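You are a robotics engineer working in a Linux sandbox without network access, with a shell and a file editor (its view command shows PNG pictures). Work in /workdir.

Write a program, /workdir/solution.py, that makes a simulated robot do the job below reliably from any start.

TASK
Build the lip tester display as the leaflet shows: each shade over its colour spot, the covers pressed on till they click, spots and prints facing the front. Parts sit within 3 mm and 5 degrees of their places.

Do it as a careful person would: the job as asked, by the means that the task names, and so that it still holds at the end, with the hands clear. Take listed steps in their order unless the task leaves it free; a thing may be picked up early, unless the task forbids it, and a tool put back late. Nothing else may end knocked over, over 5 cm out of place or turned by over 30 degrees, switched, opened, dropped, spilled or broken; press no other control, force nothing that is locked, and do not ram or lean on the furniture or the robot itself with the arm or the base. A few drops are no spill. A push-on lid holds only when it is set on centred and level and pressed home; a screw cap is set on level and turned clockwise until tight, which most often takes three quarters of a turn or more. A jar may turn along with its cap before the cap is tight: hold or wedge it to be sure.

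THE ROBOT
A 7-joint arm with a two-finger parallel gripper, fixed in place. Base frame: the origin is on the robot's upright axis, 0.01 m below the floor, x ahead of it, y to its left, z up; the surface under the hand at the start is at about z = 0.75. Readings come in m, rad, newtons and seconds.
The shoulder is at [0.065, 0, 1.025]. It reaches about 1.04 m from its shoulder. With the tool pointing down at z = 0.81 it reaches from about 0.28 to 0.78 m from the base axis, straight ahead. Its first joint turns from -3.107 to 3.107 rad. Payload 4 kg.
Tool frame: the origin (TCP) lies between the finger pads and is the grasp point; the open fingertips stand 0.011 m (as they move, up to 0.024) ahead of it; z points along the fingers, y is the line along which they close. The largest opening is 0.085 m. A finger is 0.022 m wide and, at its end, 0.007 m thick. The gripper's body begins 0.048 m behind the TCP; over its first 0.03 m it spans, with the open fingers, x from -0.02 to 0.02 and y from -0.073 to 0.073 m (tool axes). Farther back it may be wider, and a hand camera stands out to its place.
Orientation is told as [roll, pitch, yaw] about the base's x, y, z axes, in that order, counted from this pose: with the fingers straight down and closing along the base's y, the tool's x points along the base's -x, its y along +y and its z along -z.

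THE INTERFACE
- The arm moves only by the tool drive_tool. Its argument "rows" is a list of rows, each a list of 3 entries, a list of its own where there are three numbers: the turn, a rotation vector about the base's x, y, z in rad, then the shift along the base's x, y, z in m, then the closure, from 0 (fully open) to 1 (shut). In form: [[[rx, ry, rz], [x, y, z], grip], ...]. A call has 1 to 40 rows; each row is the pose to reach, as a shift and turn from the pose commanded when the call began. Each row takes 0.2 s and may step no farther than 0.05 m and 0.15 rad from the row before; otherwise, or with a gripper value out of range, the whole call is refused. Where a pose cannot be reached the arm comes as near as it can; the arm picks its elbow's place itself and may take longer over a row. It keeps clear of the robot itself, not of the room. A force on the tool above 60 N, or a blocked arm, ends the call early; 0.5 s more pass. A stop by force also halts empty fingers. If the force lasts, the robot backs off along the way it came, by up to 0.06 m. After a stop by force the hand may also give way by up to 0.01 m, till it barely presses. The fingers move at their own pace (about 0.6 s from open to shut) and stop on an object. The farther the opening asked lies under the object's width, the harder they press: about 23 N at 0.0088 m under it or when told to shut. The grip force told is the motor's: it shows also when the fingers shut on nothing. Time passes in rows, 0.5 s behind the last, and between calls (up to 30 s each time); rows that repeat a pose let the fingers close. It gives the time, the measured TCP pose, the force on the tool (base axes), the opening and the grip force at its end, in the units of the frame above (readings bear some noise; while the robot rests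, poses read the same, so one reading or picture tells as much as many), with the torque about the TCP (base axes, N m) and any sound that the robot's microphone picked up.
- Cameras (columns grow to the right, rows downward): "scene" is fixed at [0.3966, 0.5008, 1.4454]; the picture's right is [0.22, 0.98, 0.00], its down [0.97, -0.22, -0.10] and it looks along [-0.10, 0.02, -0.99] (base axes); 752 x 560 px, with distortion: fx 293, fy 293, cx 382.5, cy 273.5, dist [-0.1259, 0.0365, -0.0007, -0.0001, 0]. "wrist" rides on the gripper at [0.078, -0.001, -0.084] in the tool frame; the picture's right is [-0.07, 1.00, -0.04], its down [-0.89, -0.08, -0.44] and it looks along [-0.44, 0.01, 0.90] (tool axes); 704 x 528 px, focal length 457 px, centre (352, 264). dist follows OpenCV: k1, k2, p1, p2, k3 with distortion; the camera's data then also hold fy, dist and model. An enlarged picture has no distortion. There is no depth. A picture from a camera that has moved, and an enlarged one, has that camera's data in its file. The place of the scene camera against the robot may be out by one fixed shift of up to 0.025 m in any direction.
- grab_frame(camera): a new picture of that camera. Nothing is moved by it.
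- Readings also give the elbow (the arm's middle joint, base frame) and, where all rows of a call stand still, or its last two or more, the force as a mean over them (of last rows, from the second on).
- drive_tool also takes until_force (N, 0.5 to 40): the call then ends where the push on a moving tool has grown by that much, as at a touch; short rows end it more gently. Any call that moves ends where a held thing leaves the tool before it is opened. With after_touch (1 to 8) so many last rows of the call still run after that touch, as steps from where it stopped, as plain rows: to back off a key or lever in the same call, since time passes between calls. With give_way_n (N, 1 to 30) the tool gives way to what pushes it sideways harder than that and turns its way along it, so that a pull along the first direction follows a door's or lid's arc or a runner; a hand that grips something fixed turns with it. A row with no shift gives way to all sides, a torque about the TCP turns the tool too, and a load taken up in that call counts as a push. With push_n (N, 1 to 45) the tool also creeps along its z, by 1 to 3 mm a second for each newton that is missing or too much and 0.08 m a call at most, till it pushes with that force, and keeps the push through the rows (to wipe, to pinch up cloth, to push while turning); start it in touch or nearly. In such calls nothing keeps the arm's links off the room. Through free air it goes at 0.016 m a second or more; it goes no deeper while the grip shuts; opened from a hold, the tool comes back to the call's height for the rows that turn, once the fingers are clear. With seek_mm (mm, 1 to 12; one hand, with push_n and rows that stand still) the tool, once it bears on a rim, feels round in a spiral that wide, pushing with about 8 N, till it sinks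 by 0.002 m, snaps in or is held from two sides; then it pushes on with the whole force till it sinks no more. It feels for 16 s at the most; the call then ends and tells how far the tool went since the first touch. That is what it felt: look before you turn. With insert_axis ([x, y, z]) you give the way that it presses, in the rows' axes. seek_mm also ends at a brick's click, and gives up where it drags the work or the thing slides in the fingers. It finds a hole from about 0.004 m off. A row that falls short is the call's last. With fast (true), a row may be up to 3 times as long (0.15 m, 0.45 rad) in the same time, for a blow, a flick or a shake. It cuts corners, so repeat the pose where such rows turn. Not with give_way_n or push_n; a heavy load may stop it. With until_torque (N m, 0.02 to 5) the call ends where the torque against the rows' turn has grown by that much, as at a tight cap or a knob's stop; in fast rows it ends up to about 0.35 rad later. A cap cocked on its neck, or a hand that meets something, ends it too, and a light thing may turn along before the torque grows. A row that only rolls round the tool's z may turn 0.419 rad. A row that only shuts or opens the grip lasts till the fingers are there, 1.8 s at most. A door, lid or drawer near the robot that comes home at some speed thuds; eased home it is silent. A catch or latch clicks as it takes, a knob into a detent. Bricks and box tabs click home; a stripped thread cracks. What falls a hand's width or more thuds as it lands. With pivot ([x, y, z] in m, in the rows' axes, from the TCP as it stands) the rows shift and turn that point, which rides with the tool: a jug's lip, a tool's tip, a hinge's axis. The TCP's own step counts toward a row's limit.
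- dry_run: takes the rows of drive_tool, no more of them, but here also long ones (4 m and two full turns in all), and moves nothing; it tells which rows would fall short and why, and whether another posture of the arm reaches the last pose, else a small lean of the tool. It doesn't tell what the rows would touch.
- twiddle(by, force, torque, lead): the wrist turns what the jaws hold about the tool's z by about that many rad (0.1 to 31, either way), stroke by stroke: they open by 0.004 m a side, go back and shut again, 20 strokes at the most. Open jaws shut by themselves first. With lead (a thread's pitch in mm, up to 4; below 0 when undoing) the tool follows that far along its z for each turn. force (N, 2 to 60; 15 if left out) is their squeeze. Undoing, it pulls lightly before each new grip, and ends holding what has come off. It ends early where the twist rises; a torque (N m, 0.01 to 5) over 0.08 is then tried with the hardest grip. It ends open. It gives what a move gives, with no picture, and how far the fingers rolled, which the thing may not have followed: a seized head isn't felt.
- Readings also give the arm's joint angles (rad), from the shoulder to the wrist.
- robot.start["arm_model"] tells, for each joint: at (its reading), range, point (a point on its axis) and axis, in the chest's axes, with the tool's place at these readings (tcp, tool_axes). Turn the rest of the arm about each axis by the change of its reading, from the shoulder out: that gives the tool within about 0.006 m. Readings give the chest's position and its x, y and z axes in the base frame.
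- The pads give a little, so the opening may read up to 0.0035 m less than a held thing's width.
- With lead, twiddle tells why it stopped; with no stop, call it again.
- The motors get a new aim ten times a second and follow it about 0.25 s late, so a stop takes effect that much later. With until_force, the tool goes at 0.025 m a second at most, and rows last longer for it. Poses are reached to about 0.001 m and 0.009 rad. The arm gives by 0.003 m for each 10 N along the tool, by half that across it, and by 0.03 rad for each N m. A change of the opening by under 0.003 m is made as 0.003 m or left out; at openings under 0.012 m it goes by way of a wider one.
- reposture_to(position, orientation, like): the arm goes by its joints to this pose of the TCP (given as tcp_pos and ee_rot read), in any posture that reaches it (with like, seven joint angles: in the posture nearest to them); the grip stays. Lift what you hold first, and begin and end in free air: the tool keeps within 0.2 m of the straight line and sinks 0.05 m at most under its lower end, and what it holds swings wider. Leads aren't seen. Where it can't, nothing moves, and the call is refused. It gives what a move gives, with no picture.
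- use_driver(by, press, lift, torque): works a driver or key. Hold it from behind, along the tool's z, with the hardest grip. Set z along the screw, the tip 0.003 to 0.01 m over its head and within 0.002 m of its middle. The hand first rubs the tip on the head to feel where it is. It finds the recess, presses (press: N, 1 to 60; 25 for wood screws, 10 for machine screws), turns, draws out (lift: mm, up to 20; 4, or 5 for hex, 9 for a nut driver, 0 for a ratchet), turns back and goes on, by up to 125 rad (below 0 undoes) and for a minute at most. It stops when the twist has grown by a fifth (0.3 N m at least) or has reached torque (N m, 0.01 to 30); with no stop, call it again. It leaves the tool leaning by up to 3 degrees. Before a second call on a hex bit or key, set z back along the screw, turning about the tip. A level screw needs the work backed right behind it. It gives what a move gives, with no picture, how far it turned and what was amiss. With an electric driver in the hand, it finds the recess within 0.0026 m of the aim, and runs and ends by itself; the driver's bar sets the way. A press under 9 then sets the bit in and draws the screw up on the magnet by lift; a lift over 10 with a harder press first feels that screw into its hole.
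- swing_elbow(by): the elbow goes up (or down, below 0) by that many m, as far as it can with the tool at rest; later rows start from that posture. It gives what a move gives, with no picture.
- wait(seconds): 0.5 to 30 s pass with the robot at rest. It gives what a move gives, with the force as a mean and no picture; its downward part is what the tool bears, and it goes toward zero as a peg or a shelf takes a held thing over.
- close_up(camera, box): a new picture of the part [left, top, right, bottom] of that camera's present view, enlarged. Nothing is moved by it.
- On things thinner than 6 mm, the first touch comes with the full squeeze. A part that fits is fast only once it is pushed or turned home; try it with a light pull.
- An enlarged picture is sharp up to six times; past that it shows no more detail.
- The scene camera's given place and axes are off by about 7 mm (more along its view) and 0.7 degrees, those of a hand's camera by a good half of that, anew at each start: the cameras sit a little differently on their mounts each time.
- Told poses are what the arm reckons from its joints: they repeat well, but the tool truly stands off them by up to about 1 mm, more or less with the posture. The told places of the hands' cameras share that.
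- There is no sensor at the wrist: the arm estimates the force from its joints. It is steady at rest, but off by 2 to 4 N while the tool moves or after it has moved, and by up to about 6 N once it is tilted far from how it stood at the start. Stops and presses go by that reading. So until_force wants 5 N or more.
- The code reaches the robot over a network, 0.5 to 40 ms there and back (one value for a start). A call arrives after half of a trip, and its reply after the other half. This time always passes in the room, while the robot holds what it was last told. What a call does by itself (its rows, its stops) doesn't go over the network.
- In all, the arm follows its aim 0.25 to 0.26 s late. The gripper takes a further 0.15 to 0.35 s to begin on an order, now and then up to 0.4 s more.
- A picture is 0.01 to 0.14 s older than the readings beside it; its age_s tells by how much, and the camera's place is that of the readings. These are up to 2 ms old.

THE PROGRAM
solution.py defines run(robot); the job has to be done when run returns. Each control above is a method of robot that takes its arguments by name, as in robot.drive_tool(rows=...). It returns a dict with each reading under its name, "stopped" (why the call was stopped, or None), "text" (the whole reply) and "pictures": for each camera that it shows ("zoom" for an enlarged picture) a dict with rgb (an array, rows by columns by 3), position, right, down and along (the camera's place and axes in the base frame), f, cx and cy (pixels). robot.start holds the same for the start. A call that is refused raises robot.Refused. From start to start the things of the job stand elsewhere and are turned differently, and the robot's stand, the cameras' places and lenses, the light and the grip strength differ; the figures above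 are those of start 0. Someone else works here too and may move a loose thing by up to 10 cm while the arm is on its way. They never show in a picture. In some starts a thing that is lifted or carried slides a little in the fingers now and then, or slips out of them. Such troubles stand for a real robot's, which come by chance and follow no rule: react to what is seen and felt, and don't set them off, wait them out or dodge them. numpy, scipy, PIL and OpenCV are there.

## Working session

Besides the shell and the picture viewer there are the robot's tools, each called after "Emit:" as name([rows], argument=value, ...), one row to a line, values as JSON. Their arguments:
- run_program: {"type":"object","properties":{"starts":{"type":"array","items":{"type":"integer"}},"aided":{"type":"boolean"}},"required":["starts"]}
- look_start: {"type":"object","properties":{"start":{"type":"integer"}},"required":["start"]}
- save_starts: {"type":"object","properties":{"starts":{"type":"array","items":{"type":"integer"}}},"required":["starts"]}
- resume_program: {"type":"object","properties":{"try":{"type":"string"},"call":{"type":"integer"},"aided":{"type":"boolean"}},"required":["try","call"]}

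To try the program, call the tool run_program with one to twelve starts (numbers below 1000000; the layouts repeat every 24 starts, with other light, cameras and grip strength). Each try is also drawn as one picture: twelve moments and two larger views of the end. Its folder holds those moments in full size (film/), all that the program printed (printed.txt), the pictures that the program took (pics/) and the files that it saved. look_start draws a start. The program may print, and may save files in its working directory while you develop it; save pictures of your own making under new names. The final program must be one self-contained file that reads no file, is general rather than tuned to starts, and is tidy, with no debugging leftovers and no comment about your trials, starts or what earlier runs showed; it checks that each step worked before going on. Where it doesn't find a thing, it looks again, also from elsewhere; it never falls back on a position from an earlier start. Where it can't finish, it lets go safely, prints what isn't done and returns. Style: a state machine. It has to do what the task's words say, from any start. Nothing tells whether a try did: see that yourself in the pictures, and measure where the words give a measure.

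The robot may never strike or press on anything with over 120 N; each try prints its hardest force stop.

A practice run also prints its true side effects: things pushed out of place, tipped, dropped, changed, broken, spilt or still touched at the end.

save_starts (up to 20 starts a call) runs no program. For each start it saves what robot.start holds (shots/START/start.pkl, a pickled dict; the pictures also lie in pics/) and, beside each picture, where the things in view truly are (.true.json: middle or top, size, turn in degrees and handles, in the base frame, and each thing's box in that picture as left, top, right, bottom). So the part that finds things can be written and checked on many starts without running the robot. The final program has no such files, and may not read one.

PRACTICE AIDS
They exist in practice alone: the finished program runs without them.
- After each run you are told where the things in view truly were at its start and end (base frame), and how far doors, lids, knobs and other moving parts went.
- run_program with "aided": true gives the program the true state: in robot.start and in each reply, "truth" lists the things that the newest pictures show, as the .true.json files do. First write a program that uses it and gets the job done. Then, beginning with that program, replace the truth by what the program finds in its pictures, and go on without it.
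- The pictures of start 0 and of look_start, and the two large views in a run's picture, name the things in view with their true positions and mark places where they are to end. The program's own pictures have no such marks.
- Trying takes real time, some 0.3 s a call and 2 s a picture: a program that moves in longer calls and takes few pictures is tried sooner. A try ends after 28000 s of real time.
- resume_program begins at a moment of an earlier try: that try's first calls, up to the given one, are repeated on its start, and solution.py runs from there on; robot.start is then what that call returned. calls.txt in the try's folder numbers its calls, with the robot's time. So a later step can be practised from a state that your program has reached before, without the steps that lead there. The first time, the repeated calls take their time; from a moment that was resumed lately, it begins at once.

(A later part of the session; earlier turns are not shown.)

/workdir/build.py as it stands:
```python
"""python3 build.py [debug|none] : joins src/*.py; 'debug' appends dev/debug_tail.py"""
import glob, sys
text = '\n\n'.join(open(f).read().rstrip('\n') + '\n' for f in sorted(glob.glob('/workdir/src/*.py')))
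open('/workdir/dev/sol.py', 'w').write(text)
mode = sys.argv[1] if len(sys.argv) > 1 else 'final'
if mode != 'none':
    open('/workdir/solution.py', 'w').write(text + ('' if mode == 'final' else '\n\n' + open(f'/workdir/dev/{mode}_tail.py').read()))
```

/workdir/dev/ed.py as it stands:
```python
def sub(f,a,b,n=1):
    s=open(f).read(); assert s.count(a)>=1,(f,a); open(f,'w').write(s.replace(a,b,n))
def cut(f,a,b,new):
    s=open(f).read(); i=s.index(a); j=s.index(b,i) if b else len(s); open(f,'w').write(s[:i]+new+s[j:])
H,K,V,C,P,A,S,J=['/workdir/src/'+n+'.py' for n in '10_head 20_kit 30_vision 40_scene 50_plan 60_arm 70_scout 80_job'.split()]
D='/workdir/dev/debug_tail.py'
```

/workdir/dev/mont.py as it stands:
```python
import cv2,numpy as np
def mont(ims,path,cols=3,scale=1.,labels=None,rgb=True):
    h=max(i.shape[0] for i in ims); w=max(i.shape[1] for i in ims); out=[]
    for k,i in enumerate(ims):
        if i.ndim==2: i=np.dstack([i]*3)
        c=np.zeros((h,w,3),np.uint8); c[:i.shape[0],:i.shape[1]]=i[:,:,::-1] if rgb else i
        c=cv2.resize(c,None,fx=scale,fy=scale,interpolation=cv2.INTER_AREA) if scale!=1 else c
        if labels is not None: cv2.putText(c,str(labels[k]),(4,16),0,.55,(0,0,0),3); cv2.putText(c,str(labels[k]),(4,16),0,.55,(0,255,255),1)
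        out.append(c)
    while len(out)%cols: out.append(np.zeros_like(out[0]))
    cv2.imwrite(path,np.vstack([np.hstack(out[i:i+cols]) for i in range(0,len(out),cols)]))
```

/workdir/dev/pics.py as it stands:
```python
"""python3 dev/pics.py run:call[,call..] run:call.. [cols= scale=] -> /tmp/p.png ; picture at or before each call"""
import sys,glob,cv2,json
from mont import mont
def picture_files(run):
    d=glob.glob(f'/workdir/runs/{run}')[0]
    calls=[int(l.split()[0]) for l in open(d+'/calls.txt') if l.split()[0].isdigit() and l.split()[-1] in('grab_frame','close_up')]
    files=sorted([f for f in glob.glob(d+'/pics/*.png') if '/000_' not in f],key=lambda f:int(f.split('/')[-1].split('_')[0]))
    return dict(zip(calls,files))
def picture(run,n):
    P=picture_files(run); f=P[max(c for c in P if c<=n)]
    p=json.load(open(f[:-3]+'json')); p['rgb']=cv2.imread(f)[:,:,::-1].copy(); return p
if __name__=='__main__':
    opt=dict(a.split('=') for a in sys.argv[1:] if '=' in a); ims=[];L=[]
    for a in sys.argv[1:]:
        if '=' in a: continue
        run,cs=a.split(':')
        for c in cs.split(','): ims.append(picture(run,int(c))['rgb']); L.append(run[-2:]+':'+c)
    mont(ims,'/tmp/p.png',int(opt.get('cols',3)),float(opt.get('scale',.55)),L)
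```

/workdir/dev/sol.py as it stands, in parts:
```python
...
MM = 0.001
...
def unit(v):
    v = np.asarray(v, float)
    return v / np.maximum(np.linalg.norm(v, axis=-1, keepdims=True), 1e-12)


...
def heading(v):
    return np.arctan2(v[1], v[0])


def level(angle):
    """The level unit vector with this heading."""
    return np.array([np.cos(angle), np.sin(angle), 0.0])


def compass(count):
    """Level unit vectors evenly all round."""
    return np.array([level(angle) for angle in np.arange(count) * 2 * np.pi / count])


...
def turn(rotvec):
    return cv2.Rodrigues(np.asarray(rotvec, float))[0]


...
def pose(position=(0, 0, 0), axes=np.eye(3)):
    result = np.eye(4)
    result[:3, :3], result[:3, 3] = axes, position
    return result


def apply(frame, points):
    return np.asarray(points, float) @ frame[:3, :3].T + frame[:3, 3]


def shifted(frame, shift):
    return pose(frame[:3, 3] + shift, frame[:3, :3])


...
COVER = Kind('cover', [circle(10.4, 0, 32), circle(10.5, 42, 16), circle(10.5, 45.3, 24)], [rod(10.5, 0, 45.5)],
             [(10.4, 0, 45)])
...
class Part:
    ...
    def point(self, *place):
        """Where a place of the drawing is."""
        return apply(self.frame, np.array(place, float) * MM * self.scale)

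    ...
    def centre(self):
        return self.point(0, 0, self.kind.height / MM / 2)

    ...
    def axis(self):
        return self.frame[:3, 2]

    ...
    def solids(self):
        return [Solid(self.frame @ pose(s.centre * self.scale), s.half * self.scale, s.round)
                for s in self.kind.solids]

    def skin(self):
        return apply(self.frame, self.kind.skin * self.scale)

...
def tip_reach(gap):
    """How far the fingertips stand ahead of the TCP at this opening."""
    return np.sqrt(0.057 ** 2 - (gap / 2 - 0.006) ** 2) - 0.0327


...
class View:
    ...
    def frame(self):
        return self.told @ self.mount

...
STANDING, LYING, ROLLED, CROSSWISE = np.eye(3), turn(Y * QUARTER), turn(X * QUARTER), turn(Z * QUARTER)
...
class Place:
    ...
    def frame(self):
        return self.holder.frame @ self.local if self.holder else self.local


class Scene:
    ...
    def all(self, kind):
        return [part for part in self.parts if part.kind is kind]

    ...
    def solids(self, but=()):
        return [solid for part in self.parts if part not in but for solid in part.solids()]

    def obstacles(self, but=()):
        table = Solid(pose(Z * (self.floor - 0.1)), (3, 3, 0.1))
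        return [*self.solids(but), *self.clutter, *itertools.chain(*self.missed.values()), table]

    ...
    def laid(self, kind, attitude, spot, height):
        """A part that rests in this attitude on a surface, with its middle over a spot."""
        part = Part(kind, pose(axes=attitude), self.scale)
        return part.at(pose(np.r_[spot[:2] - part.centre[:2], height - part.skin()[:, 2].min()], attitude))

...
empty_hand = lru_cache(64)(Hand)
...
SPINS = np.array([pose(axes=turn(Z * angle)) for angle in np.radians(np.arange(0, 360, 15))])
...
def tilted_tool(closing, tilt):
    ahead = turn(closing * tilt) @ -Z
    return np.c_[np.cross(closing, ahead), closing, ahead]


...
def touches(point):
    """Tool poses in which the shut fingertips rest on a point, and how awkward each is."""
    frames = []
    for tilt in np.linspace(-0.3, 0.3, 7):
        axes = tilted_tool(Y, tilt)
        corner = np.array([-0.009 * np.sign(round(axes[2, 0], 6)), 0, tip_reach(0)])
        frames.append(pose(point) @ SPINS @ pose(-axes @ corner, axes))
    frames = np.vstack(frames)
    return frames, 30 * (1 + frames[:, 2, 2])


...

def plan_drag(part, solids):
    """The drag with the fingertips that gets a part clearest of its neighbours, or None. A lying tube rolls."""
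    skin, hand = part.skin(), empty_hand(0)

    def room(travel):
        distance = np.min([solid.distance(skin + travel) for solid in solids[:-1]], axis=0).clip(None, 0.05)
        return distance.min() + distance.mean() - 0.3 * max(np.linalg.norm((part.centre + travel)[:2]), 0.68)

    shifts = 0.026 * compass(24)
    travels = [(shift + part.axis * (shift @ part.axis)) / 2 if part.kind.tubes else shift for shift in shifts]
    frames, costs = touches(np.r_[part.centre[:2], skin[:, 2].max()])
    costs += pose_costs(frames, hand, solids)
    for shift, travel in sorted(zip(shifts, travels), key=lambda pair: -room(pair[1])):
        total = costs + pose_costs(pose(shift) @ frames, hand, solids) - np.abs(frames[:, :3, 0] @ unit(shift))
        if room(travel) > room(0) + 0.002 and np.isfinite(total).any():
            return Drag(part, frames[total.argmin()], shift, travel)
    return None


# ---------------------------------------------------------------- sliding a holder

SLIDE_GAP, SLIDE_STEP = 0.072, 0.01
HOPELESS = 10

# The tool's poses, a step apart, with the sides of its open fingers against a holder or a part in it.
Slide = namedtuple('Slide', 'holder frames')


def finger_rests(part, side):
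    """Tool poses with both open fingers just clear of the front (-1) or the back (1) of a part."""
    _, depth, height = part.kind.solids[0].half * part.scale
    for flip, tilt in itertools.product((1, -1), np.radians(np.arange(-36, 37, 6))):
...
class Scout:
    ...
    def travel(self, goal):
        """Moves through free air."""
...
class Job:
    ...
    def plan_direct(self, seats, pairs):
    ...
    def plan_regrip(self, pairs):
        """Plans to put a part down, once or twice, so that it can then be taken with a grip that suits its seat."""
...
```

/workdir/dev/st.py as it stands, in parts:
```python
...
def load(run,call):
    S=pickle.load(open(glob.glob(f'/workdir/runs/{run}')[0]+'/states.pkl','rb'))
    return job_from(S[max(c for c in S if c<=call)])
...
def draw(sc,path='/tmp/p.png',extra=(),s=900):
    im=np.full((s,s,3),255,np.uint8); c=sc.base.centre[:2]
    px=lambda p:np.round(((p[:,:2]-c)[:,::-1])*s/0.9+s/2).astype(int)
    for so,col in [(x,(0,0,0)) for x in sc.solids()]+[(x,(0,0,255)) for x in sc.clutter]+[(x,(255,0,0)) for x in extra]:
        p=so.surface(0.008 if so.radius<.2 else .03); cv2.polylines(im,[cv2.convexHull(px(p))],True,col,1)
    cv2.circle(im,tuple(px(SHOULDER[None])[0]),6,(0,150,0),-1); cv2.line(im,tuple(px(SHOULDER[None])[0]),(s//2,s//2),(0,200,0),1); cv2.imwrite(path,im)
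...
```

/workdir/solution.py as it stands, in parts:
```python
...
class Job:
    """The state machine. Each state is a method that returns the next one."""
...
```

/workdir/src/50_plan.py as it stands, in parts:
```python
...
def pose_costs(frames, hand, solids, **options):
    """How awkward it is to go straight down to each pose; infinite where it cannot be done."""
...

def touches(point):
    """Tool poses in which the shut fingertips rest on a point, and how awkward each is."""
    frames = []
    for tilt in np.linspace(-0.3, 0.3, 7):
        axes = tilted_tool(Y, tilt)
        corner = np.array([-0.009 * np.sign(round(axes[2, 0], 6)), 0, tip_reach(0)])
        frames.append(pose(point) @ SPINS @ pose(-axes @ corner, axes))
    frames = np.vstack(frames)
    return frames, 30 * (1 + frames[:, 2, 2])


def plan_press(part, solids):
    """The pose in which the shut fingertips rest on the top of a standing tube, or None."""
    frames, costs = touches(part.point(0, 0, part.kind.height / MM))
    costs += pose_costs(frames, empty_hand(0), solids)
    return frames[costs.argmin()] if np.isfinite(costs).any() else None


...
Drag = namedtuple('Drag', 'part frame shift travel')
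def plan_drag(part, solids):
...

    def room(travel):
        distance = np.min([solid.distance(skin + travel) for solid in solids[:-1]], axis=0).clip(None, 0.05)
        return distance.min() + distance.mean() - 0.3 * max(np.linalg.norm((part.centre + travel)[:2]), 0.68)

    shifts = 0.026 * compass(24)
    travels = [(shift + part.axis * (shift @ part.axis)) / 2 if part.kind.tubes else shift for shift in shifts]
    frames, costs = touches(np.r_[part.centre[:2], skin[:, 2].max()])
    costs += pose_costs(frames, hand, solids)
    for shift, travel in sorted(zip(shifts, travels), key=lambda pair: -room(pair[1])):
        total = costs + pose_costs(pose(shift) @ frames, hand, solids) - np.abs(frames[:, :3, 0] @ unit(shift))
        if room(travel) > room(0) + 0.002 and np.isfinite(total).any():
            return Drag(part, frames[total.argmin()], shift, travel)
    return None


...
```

```bash
cd /workdir/dev && export OMP_NUM_THREADS=1 && python3 sum.py ../runs/048* | sed -E 's/\{@[0-9]+ (DROP|forget|pick the [a-z ]* slipped|slide panel|follow panel)[^}]*\}//g'; ls ../runs/048_start216/film | tail -4
```

```text
048_start211 calib 0.92 scale 0.938 clutter BBoo |P {@166 regrip True [ 0. 0. 1. 551. 456.6 740.2]} |P |P |W    |W |B1.3/5 {@252 pick the fingers met something on their way to the gloss bar}  {@269 regrip True [ 0. 0. 1. 296.2 523.5 732.7]} |B1.3/32 slid@278[28.6, -221.8, 52.7]t0 |B {@318 follow display base [4. 0.3]} {@318 slide display base 4 from home [36.5 0.3]} |L    |L |L |L |L {@397 clear 0.10} {@397 choose the shades are hard to tell} |G    |G |G |G |G |C    |C |C |C |C seek20 |U1.7/5    {@675 regrip True [ 0. 0. 1. 403.6 317.5 732.7]} |U2.0/64 slid@685[0.1, -0.7, 0.0]t5 {@696 follow tester tray [4.5 0.3]} |U1.7/5 slid@708[0.2, -0.2, -1.3]t8         |S1.3/16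    |S1.3/16 |H    |H     {@873 VERDICT all within 2.2 mm}  873 1462 real 1362 cpu 213 MB 1023
048_start212 calib 0.92 scale 0.973 clutter BBoo |P |P1.5/16    |P2.3/24 |W    |W |B |L    |L |L |L |L |G    |G |G |G pi@456:0.66/0 |G |C    |C |C |C |C ap@605:0.61/1 pi@608:0.55/0 {@608 pick the cover is not between the fingers} |C |U    |U |S    |S slid@720[0.8, 0.1, -0.3]t11 |H    |H {@776 VERDICT ['price strip[-0.6 0.9 -0.6] y0 t3']}  776 1270 real 1179 cpu 186 MB 921
048_start213 calib 0.91 scale 1.009 clutter BBo |P {@165 regrip True [ 0. 0. 1. 131.2 656.5 747. ]} |P2.2/32 |P    |P |W slid@235[0.5, -0.3, 4.1]t1 down5 |B    |B |L    |L |L |L |L |G    |G |G |G |G |C    |C |C |C |C |U    |U   |S    |S slid@666[0.4, -1.2, 0.4]t11 |H2.4/40    {@694 regrip True [ -0. -0. 1. 144.7 695. 747.2]} |H3.6/56 |H1.5/24 ch@744:0.9/5 {@751 VERDICT ['lipstick[ 2.4 0.4 -0.1] y0 t0', 'lipstick[ 2.2 0.5 -0.1] y0 t0']}  751 1194 real 1067 cpu 126 MB 913
048_start214 calib 0.88 scale 0.957 clutter BBoo |P    |P |P slid@199[-1.0, -1.0, 12.2]t3 down26 {@202 insert the side panel does not go into its place} slid@205[-1.0, -1.0, 11.8]t3 down11 |W    |W |B    |B |L    |L |L |L |L |G    |G |G |G pi@441:0.67/1 |G |C    |C al@501:0.64/2 |C !!@525 drive_tool stopped in row 6: the held thing left the tool; the commanded pose is now the measured one None   {@525 carry the cover slipped out of the fingers} |C seek18 |C |C2.0/48 |U    |U2.2/64 slid@642[-0.2, -1.4, 0.8]t10 ch@648:0.79/5 |S    |S slid@683[-0.7, 0.1, -0.3]t11 |H    |H1.3/32 {@734 again} {@743 again} {@752 again} {@766 VERDICT ['lipstick[0.5 2.3 0.3] y0 t0']}  766 1276 real 1202 cpu 180 MB 1031
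048_start215 calib 0.87 scale 1.062 clutter BBBoo |P    |P |P |W    |W1.8/32 slid@239[0.0, -1.0, 2.3]t3 |B    |B |L    |L |L |L |L |G    {@651 GIVEUP lip gloss} |C    |C |C |C |C |U    |U slid@817[-0.4, 0.3, -1.0]t8 |S    |S slid@858[0.1, -1.3, -0.1]t11 |H    |H !!@893 drive_tool stopped in row 6: the held thing left the tool; the commanded pose is now the measured one None    |H {@931 VERDICT ['lip gloss[ -47.7 -167.8 -87.9] y0 t0', 'lip gloss[ -90.1 -167.8 -87.9] y0 t0', 'lip gloss[-132.6 -16}  931 1582 real 1467 cpu 322 MB 1001
048_start216 calib 0.90 scale 1.046 clutter BBBo |P    |P |P |W |B    |B |L    |L |L |L |L1.3/24 |G    |G |G pi@391:0.62/0 |G pi@407:0.62/0 |G pi@423:0.61/0 |C    |C |C |C |C |U    {@631 regrip True [ 0. 0. 1. 134.4 544.4 748.2]} |U1.7/64 slid@639[-267.0, 233.4, 82.3]t90 |U   |S1.7/0    |S1.7/0 seek16 |H1.3/32 ap@728:0.91/3    |H {@775 VERDICT all within 2.2 mm}  775 1316 real 1246 cpu 233 MB 929
08_806s.png
09_1022s.png
10_1200s.png
11_1317s.png
```

```bash
cd /workdir/dev && python3 pics.py 048_start216:774,772 048_start211:872 048_start212:775 048_start213:750 048_start214:765 cols=3 scale=0.7
```

```text
(no output)
```

View /tmp/p.png

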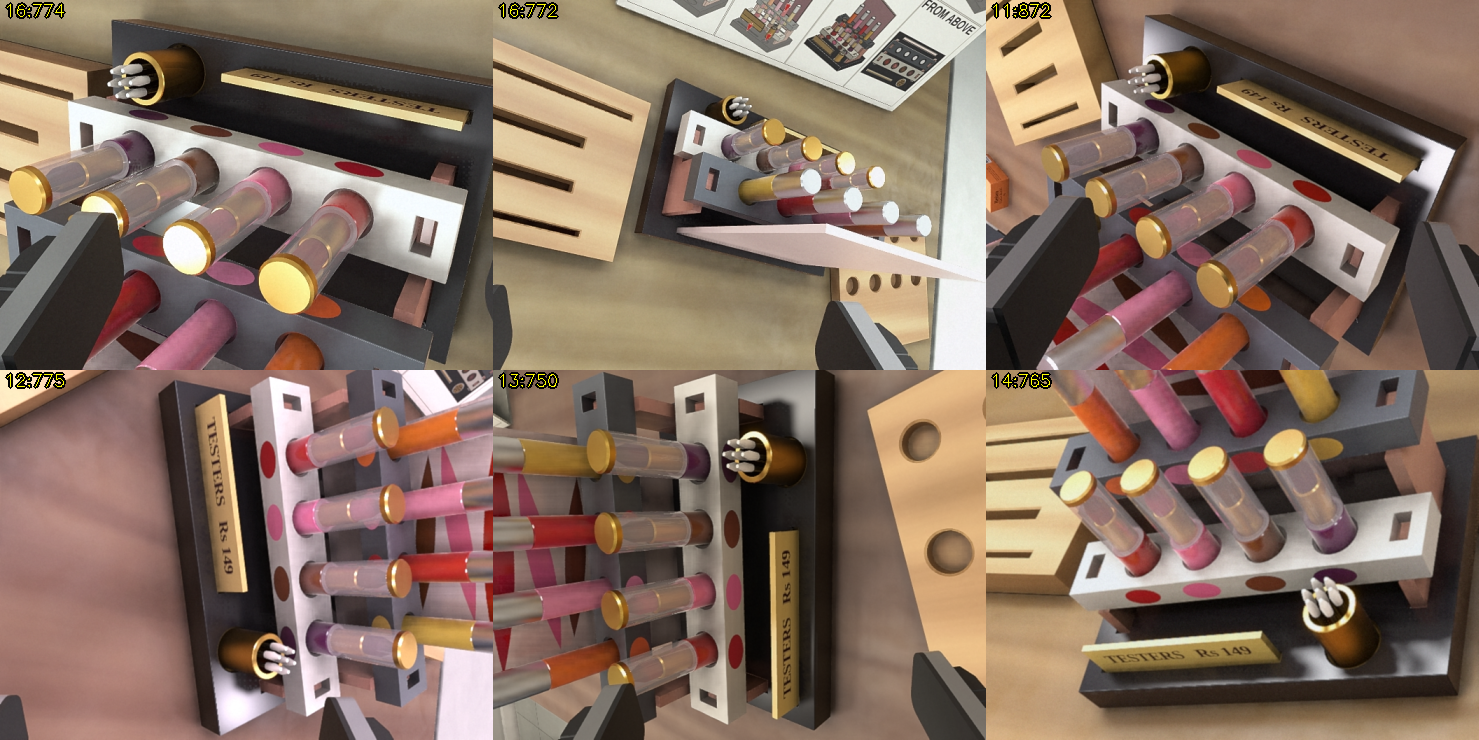

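```bash
cd /workdir/dev && export OMP_NUM_THREADS=1 && cat > t44.py <<'E'
from st import *
j=load('047_start200',508); sc=j.scene
c=[p for p in sc.all(COVER) if not p.upright]
for p in c: print(p.centre,p.axis, apply(inverse(sc.base.frame),p.centre)/sc.scale*1e3, p.axis@sc.base.frame[:3,:3])
draw(sc,extra=[s for p in c for s in p.solids()])
E
python3 t44.py; cat ../runs/046_start200/printed.txt | head -30
```

```text
[0.456 0.259 0.751] [0.79  0.613 0.01 ] [128.665 -56.162  11.205] [-0.026  1.     0.01 ]
carry: the lipstick bar slipped out of the fingers
approach: the lipstick bar is not where it was
pick: the gloss bar slipped out of the fingers
pick: the cover is not between the fingers
approach: the cover is not where it was
choose: no grip brings a cover to its place
choose: no grip brings a cover to its place
choose: no grip brings a cover to its place
choose: no grip brings a cover to its place
Not done: 1 x cover, 1 x wand cup, 1 x price strip, 1 x header card
```

View /tmp/p.png

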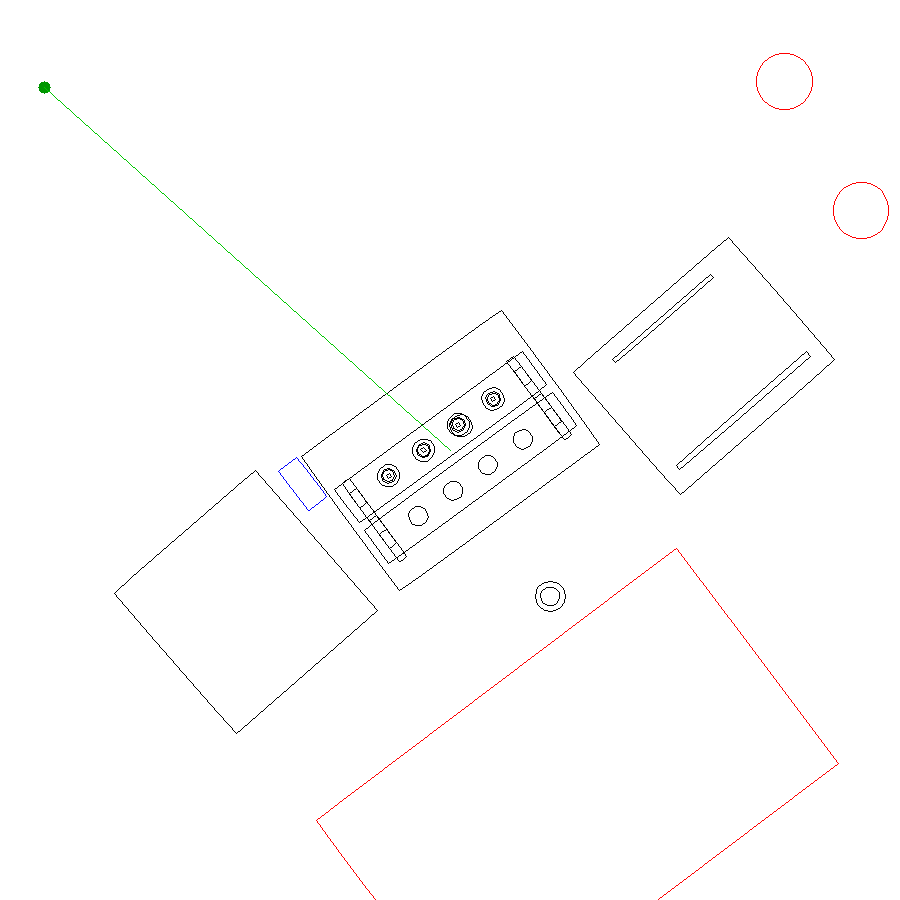

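```bash
cd /workdir/dev && export OMP_NUM_THREADS=1 && cat > t44.py <<'E'
from st import *
j=load('047_start200',508); sc=j.scene
c=[p for p in sc.all(COVER) if not p.upright][0]
b=sc.base; yaw=heading(b.frame[:3,0])
seat=[s for s in j.seats if s.kind is COVER and not s.part][0]
for x,y,a in [(126,-56,90),(126,-56,-90),(126,-20,90),(126,20,90),(126,55,90),(-126,0,90),(0,-88,0),(0,88,0),(60,88,180)]:
    c.frame=sc.laid(COVER,turn(Z*(yaw+np.radians(a)))@LYING,b.point(x,y,0),sc.floor).frame; out=[]; t=time.time()
    for k in range(6):
        if j.plan_direct([seat],[(seat,c)]): out.append('direct'); break
        if j.plan_regrip([(seat,c)]): out.append('regrip'); break
        d=plan_drag(c,sc.obstacles([c]))
        if not d: out.append('STUCK'); break
        out.append(str((d.travel@b.frame[:3,:3]*1e3)[:2].round())); c.frame=shifted(c.frame,d.travel)
    print(x,y,a,*out,'%.0fs'%(time.time()-t),flush=True)
E
python3 t44.py; cat > /tmp/e.py <<'E'
from ed import *
sub(P,'''    """Tool poses in which the shut fingertips rest on a point, and how awkward each is."""
    frames = []
    for tilt in np.linspace(-0.3, 0.3, 7):
        axes = tilted_tool(Y, tilt)
        corner = np.array([-0.009 * np.sign(round(axes[2, 0], 6)), 0, tip_reach(0)])
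        frames.append(pose(point) @ SPINS @ pose(-axes @ corner, axes))
    frames = np.vstack(frames)
    return frames, 30 * (1 + frames[:, 2, 2])
''','''    """Tool poses in which the shut fingertips rest on a point, tilted ones with an edge, and how awkward each is."""
    frames, tilts = [], np.array([-0.3, -0.2, -0.1, -0.02, 0, 0.02, 0.1, 0.2, 0.3])
    for tilt in tilts:
        axes = tilted_tool(Y, tilt)
        corner = np.array([-np.sign(tilt) * min(0.009, 0.3 * abs(tilt)), 0, tip_reach(0)])
        frames.append(pose(point) @ SPINS @ pose(-axes @ corner, axes))
    return np.vstack(frames), np.repeat(15 * tilts ** 2 + 0.1 * (tilts != 0), len(SPINS))
''')
E
python3 - <<'E'
from sol import *
for t in (-.2,.2): print(t, tilted_tool(Y,t)[2,0])
E
```

```text
126 -56 90 [  8. -20.] regrip 18s
126 -56 -90 [  8. -20.] direct 7s
126 -20 90 [  8. -20.] STUCK 15s
126 20 90 STUCK 7s
126 55 90 STUCK 6s
-126 0 90 STUCK 7s
0 -88 0 [ -3. -13.] [ -3. -13.] direct 23s
0 88 0 STUCK 12s
60 88 180 STUCK 12s
-0.2 -0.19866933079506122
0.2 0.19866933079506122
```

```bash
cd /workdir/dev && export OMP_NUM_THREADS=1 && cp ../src/50_plan.py /tmp/50_plan.bak && cat > /tmp/e.py <<'E'
from ed import *
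sub(P,'''def touches(point):
    """Tool poses in which the shut fingertips rest on a point, and how awkward each is."""
    frames = []
    for tilt in np.linspace(-0.3, 0.3, 7):
        axes = tilted_tool(Y, tilt)
        corner = np.array([-0.009 * np.sign(round(axes[2, 0], 6)), 0, tip_reach(0)])
''','''def touches(point, tilts):
    """Tool poses in which the shut fingertips rest on a point, tilted ones with an edge, and how awkward each is."""
    frames = []
    for tilt in (0, *tilts, *np.negative(tilts)):
        axes = tilted_tool(Y, tilt)
        corner = np.array([np.clip(-0.3 * tilt, -0.009, 0.009), 0, tip_reach(0)])
''')
sub(P,"touches(part.point(0, 0, part.kind.height / MM))","touches(part.point(0, 0, part.kind.height / MM), (0.1, 0.2, 0.3))")
sub(P,'''    def room(travel):
        distance = np.min([solid.distance(skin + travel) for solid in solids[:-1]], axis=0).clip(None, 0.05)
        return distance.min() + distance.mean() - 0.3 * max(np.linalg.norm((part.centre + travel)[:2]), 0.68)

    shifts = 0.026 * compass(24)
    travels = [(shift + part.axis * (shift @ part.axis)) / 2 if part.kind.tubes else shift for shift in shifts]
    frames, costs = touches(np.r_[part.centre[:2], skin[:, 2].max()])
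    costs += pose_costs(frames, hand, solids)
    for shift, travel in sorted(zip(shifts, travels), key=lambda pair: -room(pair[1])):
        total = costs + pose_costs(pose(shift) @ frames, hand, solids) - np.abs(frames[:, :3, 0] @ unit(shift))
        if room(travel) > room(0) + 0.002 and np.isfinite(total).any():
            return Drag(part, frames[total.argmin()], shift, travel)
    return None
''','''    def gaps(travel):
        return np.min([solid.distance(skin + travel) for solid in solids[:-1]], axis=0).clip(None, 0.05)

    def merit(travel):
        room, remoteness = gaps(travel), max(np.linalg.norm((part.centre + travel)[:2]), 0.68)
        return room.min() + room.mean() - 0.3 * remoteness

    shifts = [*0.026 * compass(24)]
    if part.kind.tubes:
        shifts += [level(heading(part.axis)) * length for length in (0.05, -0.05, 0.09, -0.09, 0.13, -0.13)]
    travels = [(shift + part.axis * (shift @ part.axis)) / 2 if part.kind.tubes else shift for shift in shifts]
    frames, costs = touches(np.r_[part.centre[:2], skin[:, 2].max()], (0.02, 0.1, 0.2, 0.3, 0.45))
    costs += pose_costs(frames, hand, solids)
    shares = np.linspace(0.25, 1, 4)
    for shift, travel in sorted(zip(shifts, travels), key=lambda pair: np.linalg.norm(pair[0]) - merit(pair[1])):
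        if merit(travel) > merit(0) + 0.002 and all(gaps(s * travel).min() > gaps(0).min() - 0.003 for s in shares):
            total = costs - np.abs(frames[:, :3, 0] @ unit(shift))
            total += np.max([pose_costs(pose(s * shift) @ frames, hand, solids) for s in shares], axis=0)
            if np.isfinite(total).any():
                return Drag(part, frames[total.argmin()], shift, travel)
    return None
''')
E
PYTHONPATH=$PYTHONPATH:. python3 /tmp/e.py && python3 ../build.py none && sed -i "s/out.append(str((d.travel@b.frame\[:3,:3\]\*1e3)\[:2\].round()))/out.append(str((d.travel@b.frame[:3,:3]*1e3)[:2].round())+'t%.2f'%between(d.frame[:3,2],-Z))/" t44.py && python3 t44.py
```

```text
126 -56 90 [  8. -20.]t0.02 regrip 18s
126 -56 -90 [  8. -20.]t0.02 direct 8s
126 -20 90 [  8. -20.]t0.02 [ -0. -50.]t0.02 regrip 24s
126 20 90 [  5. -24.]t0.45 [  2. -26.]t0.02 [ -0. -50.]t0.02 regrip 28s
126 55 90 [ 1. 26.]t0.02 direct 4s
-126 0 90 [ -5. -24.]t0.02 [-12. -10.]t0.02 direct 12s
0 -88 0 [ -3. -13.]t0.02 [ -3. -13.]t0.10 direct 25s
0 88 0 [26.  2.]t0.45 [20.  8.]t0.30 [ 3. 13.]t0.02 direct 41s
60 88 180 [-26.   1.]t0.45 [ 3. 13.]t0.02 [ 3. 13.]t0.02 [20.  8.]t0.00 direct 47s
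```

```bash
cd /workdir/dev && export OMP_NUM_THREADS=1 && cat > /tmp/e.py <<'E'
from ed import *
s=open(P).read(); a=s.index('def plan_drag'); b=s.index('# ---------------------------------------------------------------- sliding a holder')
s=s[:a]+'''def plan_drag(part, solids):
    """The drag with the fingertips that gets a part clearest of its neighbours, or None.

    A lying tube rolls under the fingertips and must not run off them. From a narrow gap it is drawn lengthwise.
    """
    skin, hand, shares = part.skin(), empty_hand(0), np.linspace(0.25, 1, 4)

    def gaps(travel):
        return np.min([solid.distance(skin + travel) for solid in solids[:-1]], axis=0).clip(None, 0.05)

    def merit(travel):
        room, remoteness = gaps(travel), max(np.linalg.norm((part.centre + travel)[:2]), 0.68)
        return room.min() + room.mean() - 0.3 * remoteness

    top, shifts = np.r_[part.centre[:2], skin[:, 2].max()], list(0.026 * compass(24))
    if part.kind.tubes:
        shifts += [level(heading(part.axis)) * length for length in (0.05, -0.05, 0.09, -0.09, 0.13, -0.13)]
    travels = [(shift + part.axis * (shift @ part.axis)) / 2 if part.kind.tubes else shift for shift in shifts]
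    frames, costs = touches(top, (0.02, 0.1, 0.2, 0.3, 0.45))
    costs += pose_costs(frames, hand, solids)
    for shift, travel in sorted(zip(shifts, travels), key=lambda pair: np.linalg.norm(pair[0]) - merit(pair[1])):
        if merit(travel) > merit(0) + 0.002 and all(gaps(s * travel).min() > gaps(0).min() - 0.003 for s in shares):
            overrun = (np.abs(inverse(frames) @ np.r_[top + travel - shift, 1])[:, :2] / (0.0135, 0.01)).max(1)
            total = costs + np.where(overrun < 1, overrun, np.inf)
            total += np.max([pose_costs(pose(s * shift) @ frames, hand, solids) for s in shares], axis=0)
            if np.isfinite(total).any():
                return Drag(part, frames[total.argmin()], shift, travel)
    return None


'''+s[b:]
open(P,'w').write(s)
E
PYTHONPATH=$PYTHONPATH:. python3 /tmp/e.py && python3 ../build.py none && python3 t44.py; cat ../resume.py
```

```text
126 -56 90 [  8. -20.]t0.02 regrip 17s
126 -56 -90 [  8. -20.]t0.02 direct 8s
126 -20 90 [  8. -20.]t0.45 [ -0. -50.]t0.00 regrip 23s
126 20 90 [  5. -24.]t0.45 [  2. -26.]t0.00 [ -0. -50.]t0.00 regrip 29s
126 55 90 [ 1. 26.]t0.02 direct 4s
-126 0 90 [ -5. -24.]t0.02 [-12. -10.]t0.00 direct 11s
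0 -88 0 [ -3. -13.]t0.45 [ -3. -13.]t0.10 direct 23s
0 88 0 [26.  2.]t0.45 [20.  8.]t0.30 [ 3. 13.]t0.10 direct 42s
60 88 180 [-26.   1.]t0.45 [20.  8.]t0.02 [ 3. 13.]t0.10 [ 9. 12.]t0.02 direct 53s
"""python3 resume.py RUN CALL [experiment.py] : builds a solution.py that restores the state saved at that call"""
import sys,subprocess,pickle,glob
subprocess.run(['python3','/workdir/build.py','debug'])
d=glob.glob('/workdir/runs/'+sys.argv[1])[0]; S=pickle.load(open(d+'/states.pkl','rb')); call=max(c for c in S if c<=int(sys.argv[2]))
print('resume',d.split('/')[-1],call)
open('/workdir/solution.py','a').write(f'''
def restored(robot):
    s = pickle.loads({pickle.dumps(S[call])!r})
    robot = _Robot(robot); _S['n'] = {call}; robot.start = robot.wait(seconds=0.5)
    j = Job(robot); kinds = {{k.name: k for k in globals().values() if isinstance(k, Kind)}}
    P = [Part(kinds[n], f, s['scale']) for n, f, c, h in s['parts']]
    for p, (n, f, c, h) in zip(P, s['parts']): p.colour = c; p.known = True; p.holder = None if h is None else P[h]
    sc = Scene(P[0]); sc.parts = P; sc.floor = s['floor']; sc.clutter = [Solid(*c) for c in s['clutter']]; sc.vacant = s['vacant']
    j.scene = j.scout.scene = sc; j.steps = leaflet(sc.base); j.homes = {{P[i]: f for i, f in s['homes'].items()}}
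    for seat, i in zip(j.seats, s['seats']): seat.part = None if i is None else P[i]
    j.scout.mount[:] = s['mount']; j.arm.opening = s['opening']
    return j
def experiment(j):
    def survey(): return j.choose
    j.survey = survey; j.run()
def run(robot):
    try: experiment(restored(robot))
    except Exception: LOG(traceback.format_exc()); print(traceback.format_exc()[-600:])
    _verdict(robot)
'''+(open(sys.argv[3]).read() if len(sys.argv)>3 else ''))
```

```bash
cd /workdir/dev && export OMP_NUM_THREADS=1 && cat > /tmp/e.py <<'E'
from ed import *
sub(P,'''            overrun = (np.abs(inverse(frames) @ np.r_[top + travel - shift, 1])[:, :2] / (0.0135, 0.01)).max(1)
            total = costs + np.where(overrun < 1, overrun, np.inf)
''','''            last_touch = (inverse(frames) @ np.r_[top + travel - shift, 1])[:, :3] - Z * tip_reach(0)
            overrun = np.abs(last_touch / (0.018, 0.0135, 0.004)).max(1)
            total = costs + np.where(overrun < 1, 2 * overrun ** 2, np.inf)
''')
E
PYTHONPATH=$PYTHONPATH:. python3 /tmp/e.py && python3 ../build.py none && python3 t44.py; cd ..; sed -n '/^ 451/,/^ 560/p' runs/047_start200/log.txt | grep -v "refit review\|refit follow" | cut -c1-170
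```

```text
126 -56 90 [  8. -20.]t0.02 regrip 18s
126 -56 -90 [  8. -20.]t0.02 direct 8s
126 -20 90 [  8. -20.]t0.02 [ -0. -50.]t0.00 regrip 24s
126 20 90 [  5. -24.]t0.45 [  2. -26.]t0.00 [ -0. -50.]t0.00 regrip 28s
126 55 90 [ 1. 26.]t0.02 direct 4s
-126 0 90 [ -5. -24.]t0.02 [-12. -10.]t0.00 direct 12s
0 -88 0 [ -3. -13.]t0.02 [ -3. -13.]t0.10 direct 23s
0 88 0 [26.  2.]t0.45 [20.  8.]t0.30 [ 3. 13.]t0.10 direct 41s
60 88 180 [-26.   1.]t0.45 [ 3. 13.]t0.02 [ 3. 13.]t0.10 [20.  8.]t0.02 direct 49s
 451  760   refit inspect cover lying 3 0.22 d [-1.6 -2.   1.9] -
 451  760 NOTE forget cover [473.5 239.1 766.9] 0.22
 457  767   refit inspect cover lying 3 0.91 d [-0.  -0.8 -0.3] -
 461  771   refit inspect cover  2 0.13 d [-1.1  0.1  0. ] -
 465  776   refit inspect cover  2 0.15 d [-1.4 -1.5 -0. ] -
 471  801   refit inspect cover lying 3 0.89 d [-0.2 -0.2  0.3] -
 475  806   look_over 2 []
 477  809 CHOOSE cover (0, 0, 28)  cost 1.9 width 23 tilt 64 [-21.6   0.   53.9] lean 0
 480  823   refit approach cover lying 1 0.72 d [-0.2  0.  -0.1] -
 483  826   refit pick cover lying 1 0.82 d [-0.2 -0.1 -0. ] -
 487  830   refit pick tester tray  1 0.92 d [-0.3 -0.1 -0.1] -
 487  830   picked gap 22.3 q [ 0.6  1.1  0.3  0.7 -0.2  1.8 -2.4] F [0.2, 0.4, 1.0]
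 489  836   refit align lipstick  1 0.62 d [0.2 4.2 0.1] err[-1.   2.5 -1.1] yaw - tilt 0
 490  836   in hand: belief - firm 0.68 lying
 493  842    down [0.5 0.9 2.6] F [3.2, -0.6, 2.4] q [ 0.   0.9 -0.3  1.7 -1.   1.1 -0.6]
 497  850   refit press cover  1 0.85 d [-0.7 -0.1  0. ] -
 505  859    !! drive_tool None snap  [0.644, 0.668, -0.276, 1.433, 0.192, 1.061, -0.173]
 508  862   refit check cover  1 0.80 d [-0.3  1.  -0. ] -
 508  862 NOTE regrip False False
 510  871   refit drag cover lying 1 0.71 d [ 0. -0.  0.] -
 513  881 NOTE drag cover [-16.  -18.6  -0.1]
 519  890   look_over 3 []
 525  898   refit inspect cover lying 3 0.71 d [ 6.8 -2.3 -5.2] -
 525  898 NOTE regrip False False
 527  906   refit drag cover lying 1 0.64 d [-1.   0.5  0. ] -
 530  916 NOTE drag cover [-22.1 -10.4   1.6]
 536  924   look_over 3 []
 542  931   refit inspect cover lying 3 0.82 d [10.6  7.1  2.3] -
 548  938   refit inspect cover lying 3 0.86 d [-0.   0.5  1.4] -
 548  938 NOTE regrip True [  1.   -0.1   0.  120.9 577.2 750.3]
 548  938 CHOOSE cover (0, 0, 28) parking cost 1.1 width 23 tilt 90 [24.1  0.  14.2] lean 90
 550  952   refit approach cover lying 1 0.77 d [ 0.3 -0.   0. ] -
 553  955   refit pick cover lying 1 0.89 d [-0.  -0.   0.2] -
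 556  959   picked gap 21.6 q [ 0.8  0.6  0.1  1.9  0.3  0.7 -0.3] F [0.4, 0.2, 0.2]
 558  965   in hand: belief - firm 0.82 lying
 561  970    down [0.5 0.1 1. ] F [-1.2, 0.5, 1.1] q [ 1.5  1.1  0.1  0.9 -0.1  1.4 -1.6]
 569  982   look_over 3 []
 575  991   refit inspect cover lying 3 0.86 d [-0.3 -0.5  0.7] -
 575  991 CHOOSE cover (0, 0, 28)  cost 0.8 width 23 tilt 64 [-21.6   0.   46.3] lean 0
 577  995   refit approach cover lying 1 0.71 d [-0.3 -0.1 -0. ] -
 582 1003   picked gap 22.9 q [ 0.9  1.1 -0.8  1.1  0.3  1.3  1.5] F [0.1, 2.1, 1.1]
 585 1013   refit align lipstick  1 0.69 d [0.6 3.  0.1] err[-0.3  1.7 -1.2] yaw - tilt 0
 585 1013   in hand: belief - firm 0.74 lying
 589 1021    down [ 0.3 -0.2  2.5] F [1.4, -1.2, 3.9] q [ 0.1  1.1 -0.2  1.3 -0.8  1.4 -0.8]
 593 1029   refit press cover  1 0.87 d [ 0.5  1.6 -0. ] -
 601 1038    !! drive_tool None snap  [0.567, 0.651, -0.264, 1.463, 0.185, 1.045, -0.08]
 604 1041   refit check cover  1 0.82 d [ 0.2  2.  -0. ] -
 604 1041 CHOOSE wand cup (62, -55, 8)  cost 0.7 width 30 tilt 16 [ 3.7  0.  55.9] lean 0
 606 1045   refit approach wand cup  1 0.83 d [ 0.1  0.3 -0.1] err[ 0.2  1.3 -1.4] yaw - tilt 0
 609 1049   refit pick wand cup  1 0.89 d [-0.4 -0.2 -0.1] err[-0.1  1.1 -1.5] yaw - tilt 0
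 611 1052   picked gap 29.2 q [ 0.7  1.  -0.2  1.   0.2  0.9 -0. ] F [-0.2, 1.3, -1.3]
 613 1057   refit align display base  1 0.90 d [-0.  -0.1  0. ] err[-0.2  0.3 -1.3] yaw 0.3 tilt 0
 613 1057   in hand: belief err[0.7 1.1 2.4] yaw - tilt 1 firm 0.81 
 617 1064    down [0.5 0.5 4. ] F [0.6, -0.9, 1.5] q [ 0.7  0.6 -0.1  2.   0.3  0.3 -0.4]
 623 1071   refit inspect wand cup  2 0.94 d [ 0.4  0.7 -0.4] err[ 0.1  1.1 -1.1] yaw - tilt 0
 625 1081   refit slide panel rack  1 0.96 d [0.1 0.7 0.1] -
 633 1094   look_over 2 []
 633 1094 NOTE slide panel rack 4 from home [39.1  5.2]
 633 1094 CHOOSE price strip (-40, -61.5, 8)  cost 0.8 width 4 tilt 0 [ 0.   0.  50.1] lean 11
 635 1106   refit approach price strip  1 0.86 d [-1.5 -0.9  0.2] err[-1.4 -0.6 -0.2] yaw -0.3 tilt 4
 636 1106   refit mid_slot panel rack  1 0.85 d [-0.3 -0.1  0.1] -
 639 1110   refit pick price strip  1 0.88 d [-0.9 -0.5  0.1] err[-1.1 -0.3 -0.1] yaw -0.2 tilt 4
 642 1113   refit pick panel rack  1 0.95 d [-0.2 -0.2 -0. ] -
 642 1113   picked gap 4.3 q [ 1.   1.  -0.5  1.   0.5  1.2  0.7] F [0.6, 0.1, -0.9]
 644 1117   refit align display base  1 0.88 d [-0.2 -0.1  0. ] err[-0.4  0.3 -1.3] yaw 0.3 tilt 0
 644 1117   in hand: belief err[-0.8  0.4  0.7] yaw 0.3 tilt 11  
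 647 1121    down [0.5 0.7 0.3] F [1.6, 0.9, 2.1] q [ 0.7  0.7 -0.4  1.9  0.7  0.6  0.6]
 650 1125   refit check price strip  1 0.81 d [-0.   0.2  0.1] err[-0.3  1.1 -1. ] yaw 0.5 tilt 3
 650 1125 CHOOSE header card (0, 67, 8)  cost 1.9 width 5 tilt 24 [ -5.8   0.  210. ] lean 0
 652 1132   refit approach header card  1 0.93 d [-1.1 -1.8  0.1] err[-0.1 -0.2  0.1] yaw -0.2 tilt 1
 655 1135   refit pick header card  1 0.91 d [ 0.2 -0.6  0.2] err[ 0.1 -0.8  0.3] yaw -0.2 tilt 1
 658 1138   refit pick panel rack  1 0.92 d [-0.5  0.1  0. ] -
 658 1138   picked gap 5.2 q [ 1.   1.  -0.1  0.5 -0.3  1.5 -1.9] F [0.4, 0.4, -0.8]
 661 1152   refit align display base  1 0.63 d [-1.7  2.  -0. ] err[-1.9  2.4 -1.3] yaw 0.5 tilt 0
 661 1152   in hand: belief err[-0.5  0.3 -0.1] yaw 0.2 tilt 1  
 664 1159    down [-0.3 -0.2  0.9] F [-0.4, 0.2, 2.1] q [ 0.9  1.  -0.4  0.7  0.7  1.7  1.1]
 670 1175   refit straighten header card  1 0.92 d [0.1 0.1 0.1] err[ 0.1  0.4 -0.7] yaw 0.5 tilt 0
 671 1175   refit check header card  1 0.93 d [0.3 0.2 0.1] err[ 0.3  0.5 -0.7] yaw 0.5 tilt 0
 675 1182   look_over 2 []
 678 1191 NOTE VERDICT ['lipstick[-1.7  2.5 -0. ] y0 t0', 'price strip[ 0.7 -0.5 -0.2] y0 t3']
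 678 1191 real 1308 cpu 174 MB 894
```

```bash
cd /workdir && python3 resume.py 047_start200 508 && sed -i 's/list(0.026 \* compass(24))/[]/; s/in (0.05, -0.05, 0.09, -0.09, 0.13, -0.13)/in (0.09, -0.09, 0.13, -0.13)/' solution.py && cat >> solution.py <<'E'
_ch = Job.choose
def choose(s):
    if all(x.part for x in s.seats if x.kind is COVER): return s.finish
    return _ch(s)
Job.choose = choose
E
```

```text
resume 047_start200 508
```

Emit:
resume_program(try="047_start200", call=508, aided=true)

```text
start 200: the program ran to its end; ended at 943 s after 52 calls; force stops 0; side effects: none; picture: runs/049_start200/film.png
truly, at the start (base frame, m): display base middle [0.423, 0.406, 0.753], turned -54.0 degrees; stepped side panel middle [0.354, 0.673, 0.793], turned -139.0 degrees; stepped side panel middle [0.322, 0.645, 0.793], turned -139.0 degrees; lipstick bar middle [0.263, 0.33, 0.749], turned 130.0 degrees; gloss bar middle [0.146, 0.573, 0.749], turned 103.0 degrees; header card middle [0.384, 0.699, 0.853], turned 131.0 degrees; price strip middle [0.292, 0.619, 0.766], turned -49.0 degrees; matt lipstick middle [0.368, 0.142, 0.776], turned -160.0 degrees; matt lipstick middle [0.47, 0.575, 0.776], turned 103.0 degrees; matt lipstick middle [0.4, 0.207, 0.776], turned 9.0 degrees; matt lipstick middle [0.513, 0.527, 0.776], turned 56.0 degrees; sealed lip gloss middle [0.669, 0.193, 0.789], turned -29.0 degrees; sealed lip gloss middle [0.639, 0.228, 0.789], turned 92.0 degrees; sealed lip gloss middle [0.61, 0.262, 0.789], turned 147.0 degrees; sealed lip gloss middle [0.58, 0.296, 0.789], turned -120.0 degrees; wand cup middle [0.569, 0.505, 0.774], turned -26.0 degrees
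truly, at the end (base frame, m): display base middle [0.423, 0.406, 0.753], turned -54.0 degrees; stepped side panel middle [0.493, 0.33, 0.796], turned -54.0 degrees; stepped side panel middle [0.371, 0.496, 0.796], turned -54.0 degrees; lipstick bar middle [0.411, 0.398, 0.797], turned -54.0 degrees; gloss bar middle [0.451, 0.427, 0.84], turned -54.0 degrees; header card middle [0.384, 0.699, 0.853], turned 131.0 degrees; price strip middle [0.292, 0.619, 0.766], turned -49.0 degrees; matt lipstick middle [0.373, 0.45, 0.829], turned -137.0 degrees; matt lipstick middle [0.398, 0.416, 0.829], turned 124.0 degrees; matt lipstick middle [0.423, 0.38, 0.829], turned 37.0 degrees; matt lipstick middle [0.45, 0.346, 0.829], turned 92.0 degrees; sealed lip gloss middle [0.413, 0.478, 0.88], turned 8.0 degrees; sealed lip gloss middle [0.439, 0.445, 0.88], turned 159.0 degrees; sealed lip gloss middle [0.464, 0.409, 0.88], turned -166.0 degrees; sealed lip gloss middle [0.49, 0.375, 0.88], turned -67.0 degrees; wand cup middle [0.569, 0.505, 0.774], turned -26.0 degrees
Not done: 1 x wand cup, 1 x price strip, 1 x header card
```

```bash
cd /workdir && grep -v "refit review\|refit follow" runs/049_start200/log.txt | cut -c1-170; python3 build.py; awk 'length>120' solution.py | wc -l; python3 -m pyflakes solution.py 2>&1 | head; wc -l solution.py; md5sum solution.py
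```

```text
 510  863 NOTE regrip False False
 512  873   refit drag cover lying 1 0.75 d [ 0.4 -0.2  0. ] -
 515  883 NOTE drag cover [-71.1 -55.2  -0.4]
 521  892   look_over 3 []
 527  900   refit inspect cover lying 3 0.21 d [ 6.5 -2.9 11.9] -
 527  900 NOTE forget cover [385.3 203.4 750.5] 0.21
 531  904   refit inspect cover  2 0.90 d [ 0.2 -0.   0.2] -
 531  904 CHOOSE cover (0, 0, 28)  cost 0.1 width 23 tilt 0 [ 0.   0.  49.9] lean 0
 533  906   refit approach cover  1 0.76 d [ 0.2 -0.1 -0. ] -
 536  910   refit pick cover  1 0.93 d [-0.1  0.2  0.1] -
 538  913   picked gap 22.3 q [ 0.4  0.6 -0.3  1.9  0.2  0.8 -0.2] F [-0.2, 1.6, 0.3]
 540  916   refit align lipstick  1 0.81 d [ 0.8  2.1 -0. ] err[-0.3  0.8 -1.2] yaw - tilt 0
 540  916   in hand: belief - firm 0.80 
 543  923    down [0.5 0.1 1.7] F [-0.3, -0.7, 2.5] q [ 0.5  0.7 -0.5  1.5  0.3  1.   0.4]
 547  928   refit press cover  1 0.84 d [ 0.7  1.8 -0. ] -
 555  937    !! drive_tool None snap  [0.543, 0.656, -0.307, 1.463, 0.22, 1.049, -0.11]
 558  940   refit check cover  1 0.84 d [ 1.4  1.8 -0. ] -
 559  942 NOTE VERDICT ['lipstick[-0.3  2.8 -0. ] y0 t0', 'wand cup[-61.1 235.6  -8.7] y0 t0', 'price strip[-206.2   85.5   -3.2] y5 t0', 'header card[-260.    68.4   -3.
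0
python3.13: No module named pyflakes
2416 solution.py
dab0833ec9af84ebe4e5462a72cafdbd  solution.py
```

```bash
cd /workdir && ls runs/049_start200/pics | head -30 && python3 - <<'E'
import cv2,glob,numpy as np
F=sorted(glob.glob('/workdir/runs/049_start200/pics/*.png'))
ims=[cv2.resize(cv2.imread(f),(528,396)) for f in [F[1],F[2],F[3],F[4],F[5],F[8]]]
cv2.imwrite('/tmp/p.png',np.vstack([np.hstack(ims[:3]),np.hstack(ims[3:])]))
E
```

```text
556_wrist.json
556_wrist.png
558_wrist.json
558_wrist.png
560_wrist.json
560_wrist.png
565_zoom.json
565_zoom.png
567_zoom.json
567_zoom.png
570_zoom.json
570_zoom.png
572_zoom.json
572_zoom.png
574_zoom.json
574_zoom.png
576_zoom.json
576_zoom.png
578_zoom.json
578_zoom.png
580_zoom.json
580_zoom.png
582_wrist.json
582_wrist.png
585_wrist.json
585_wrist.png
589_wrist.json
589_wrist.png
596_wrist.json
596_wrist.png
```

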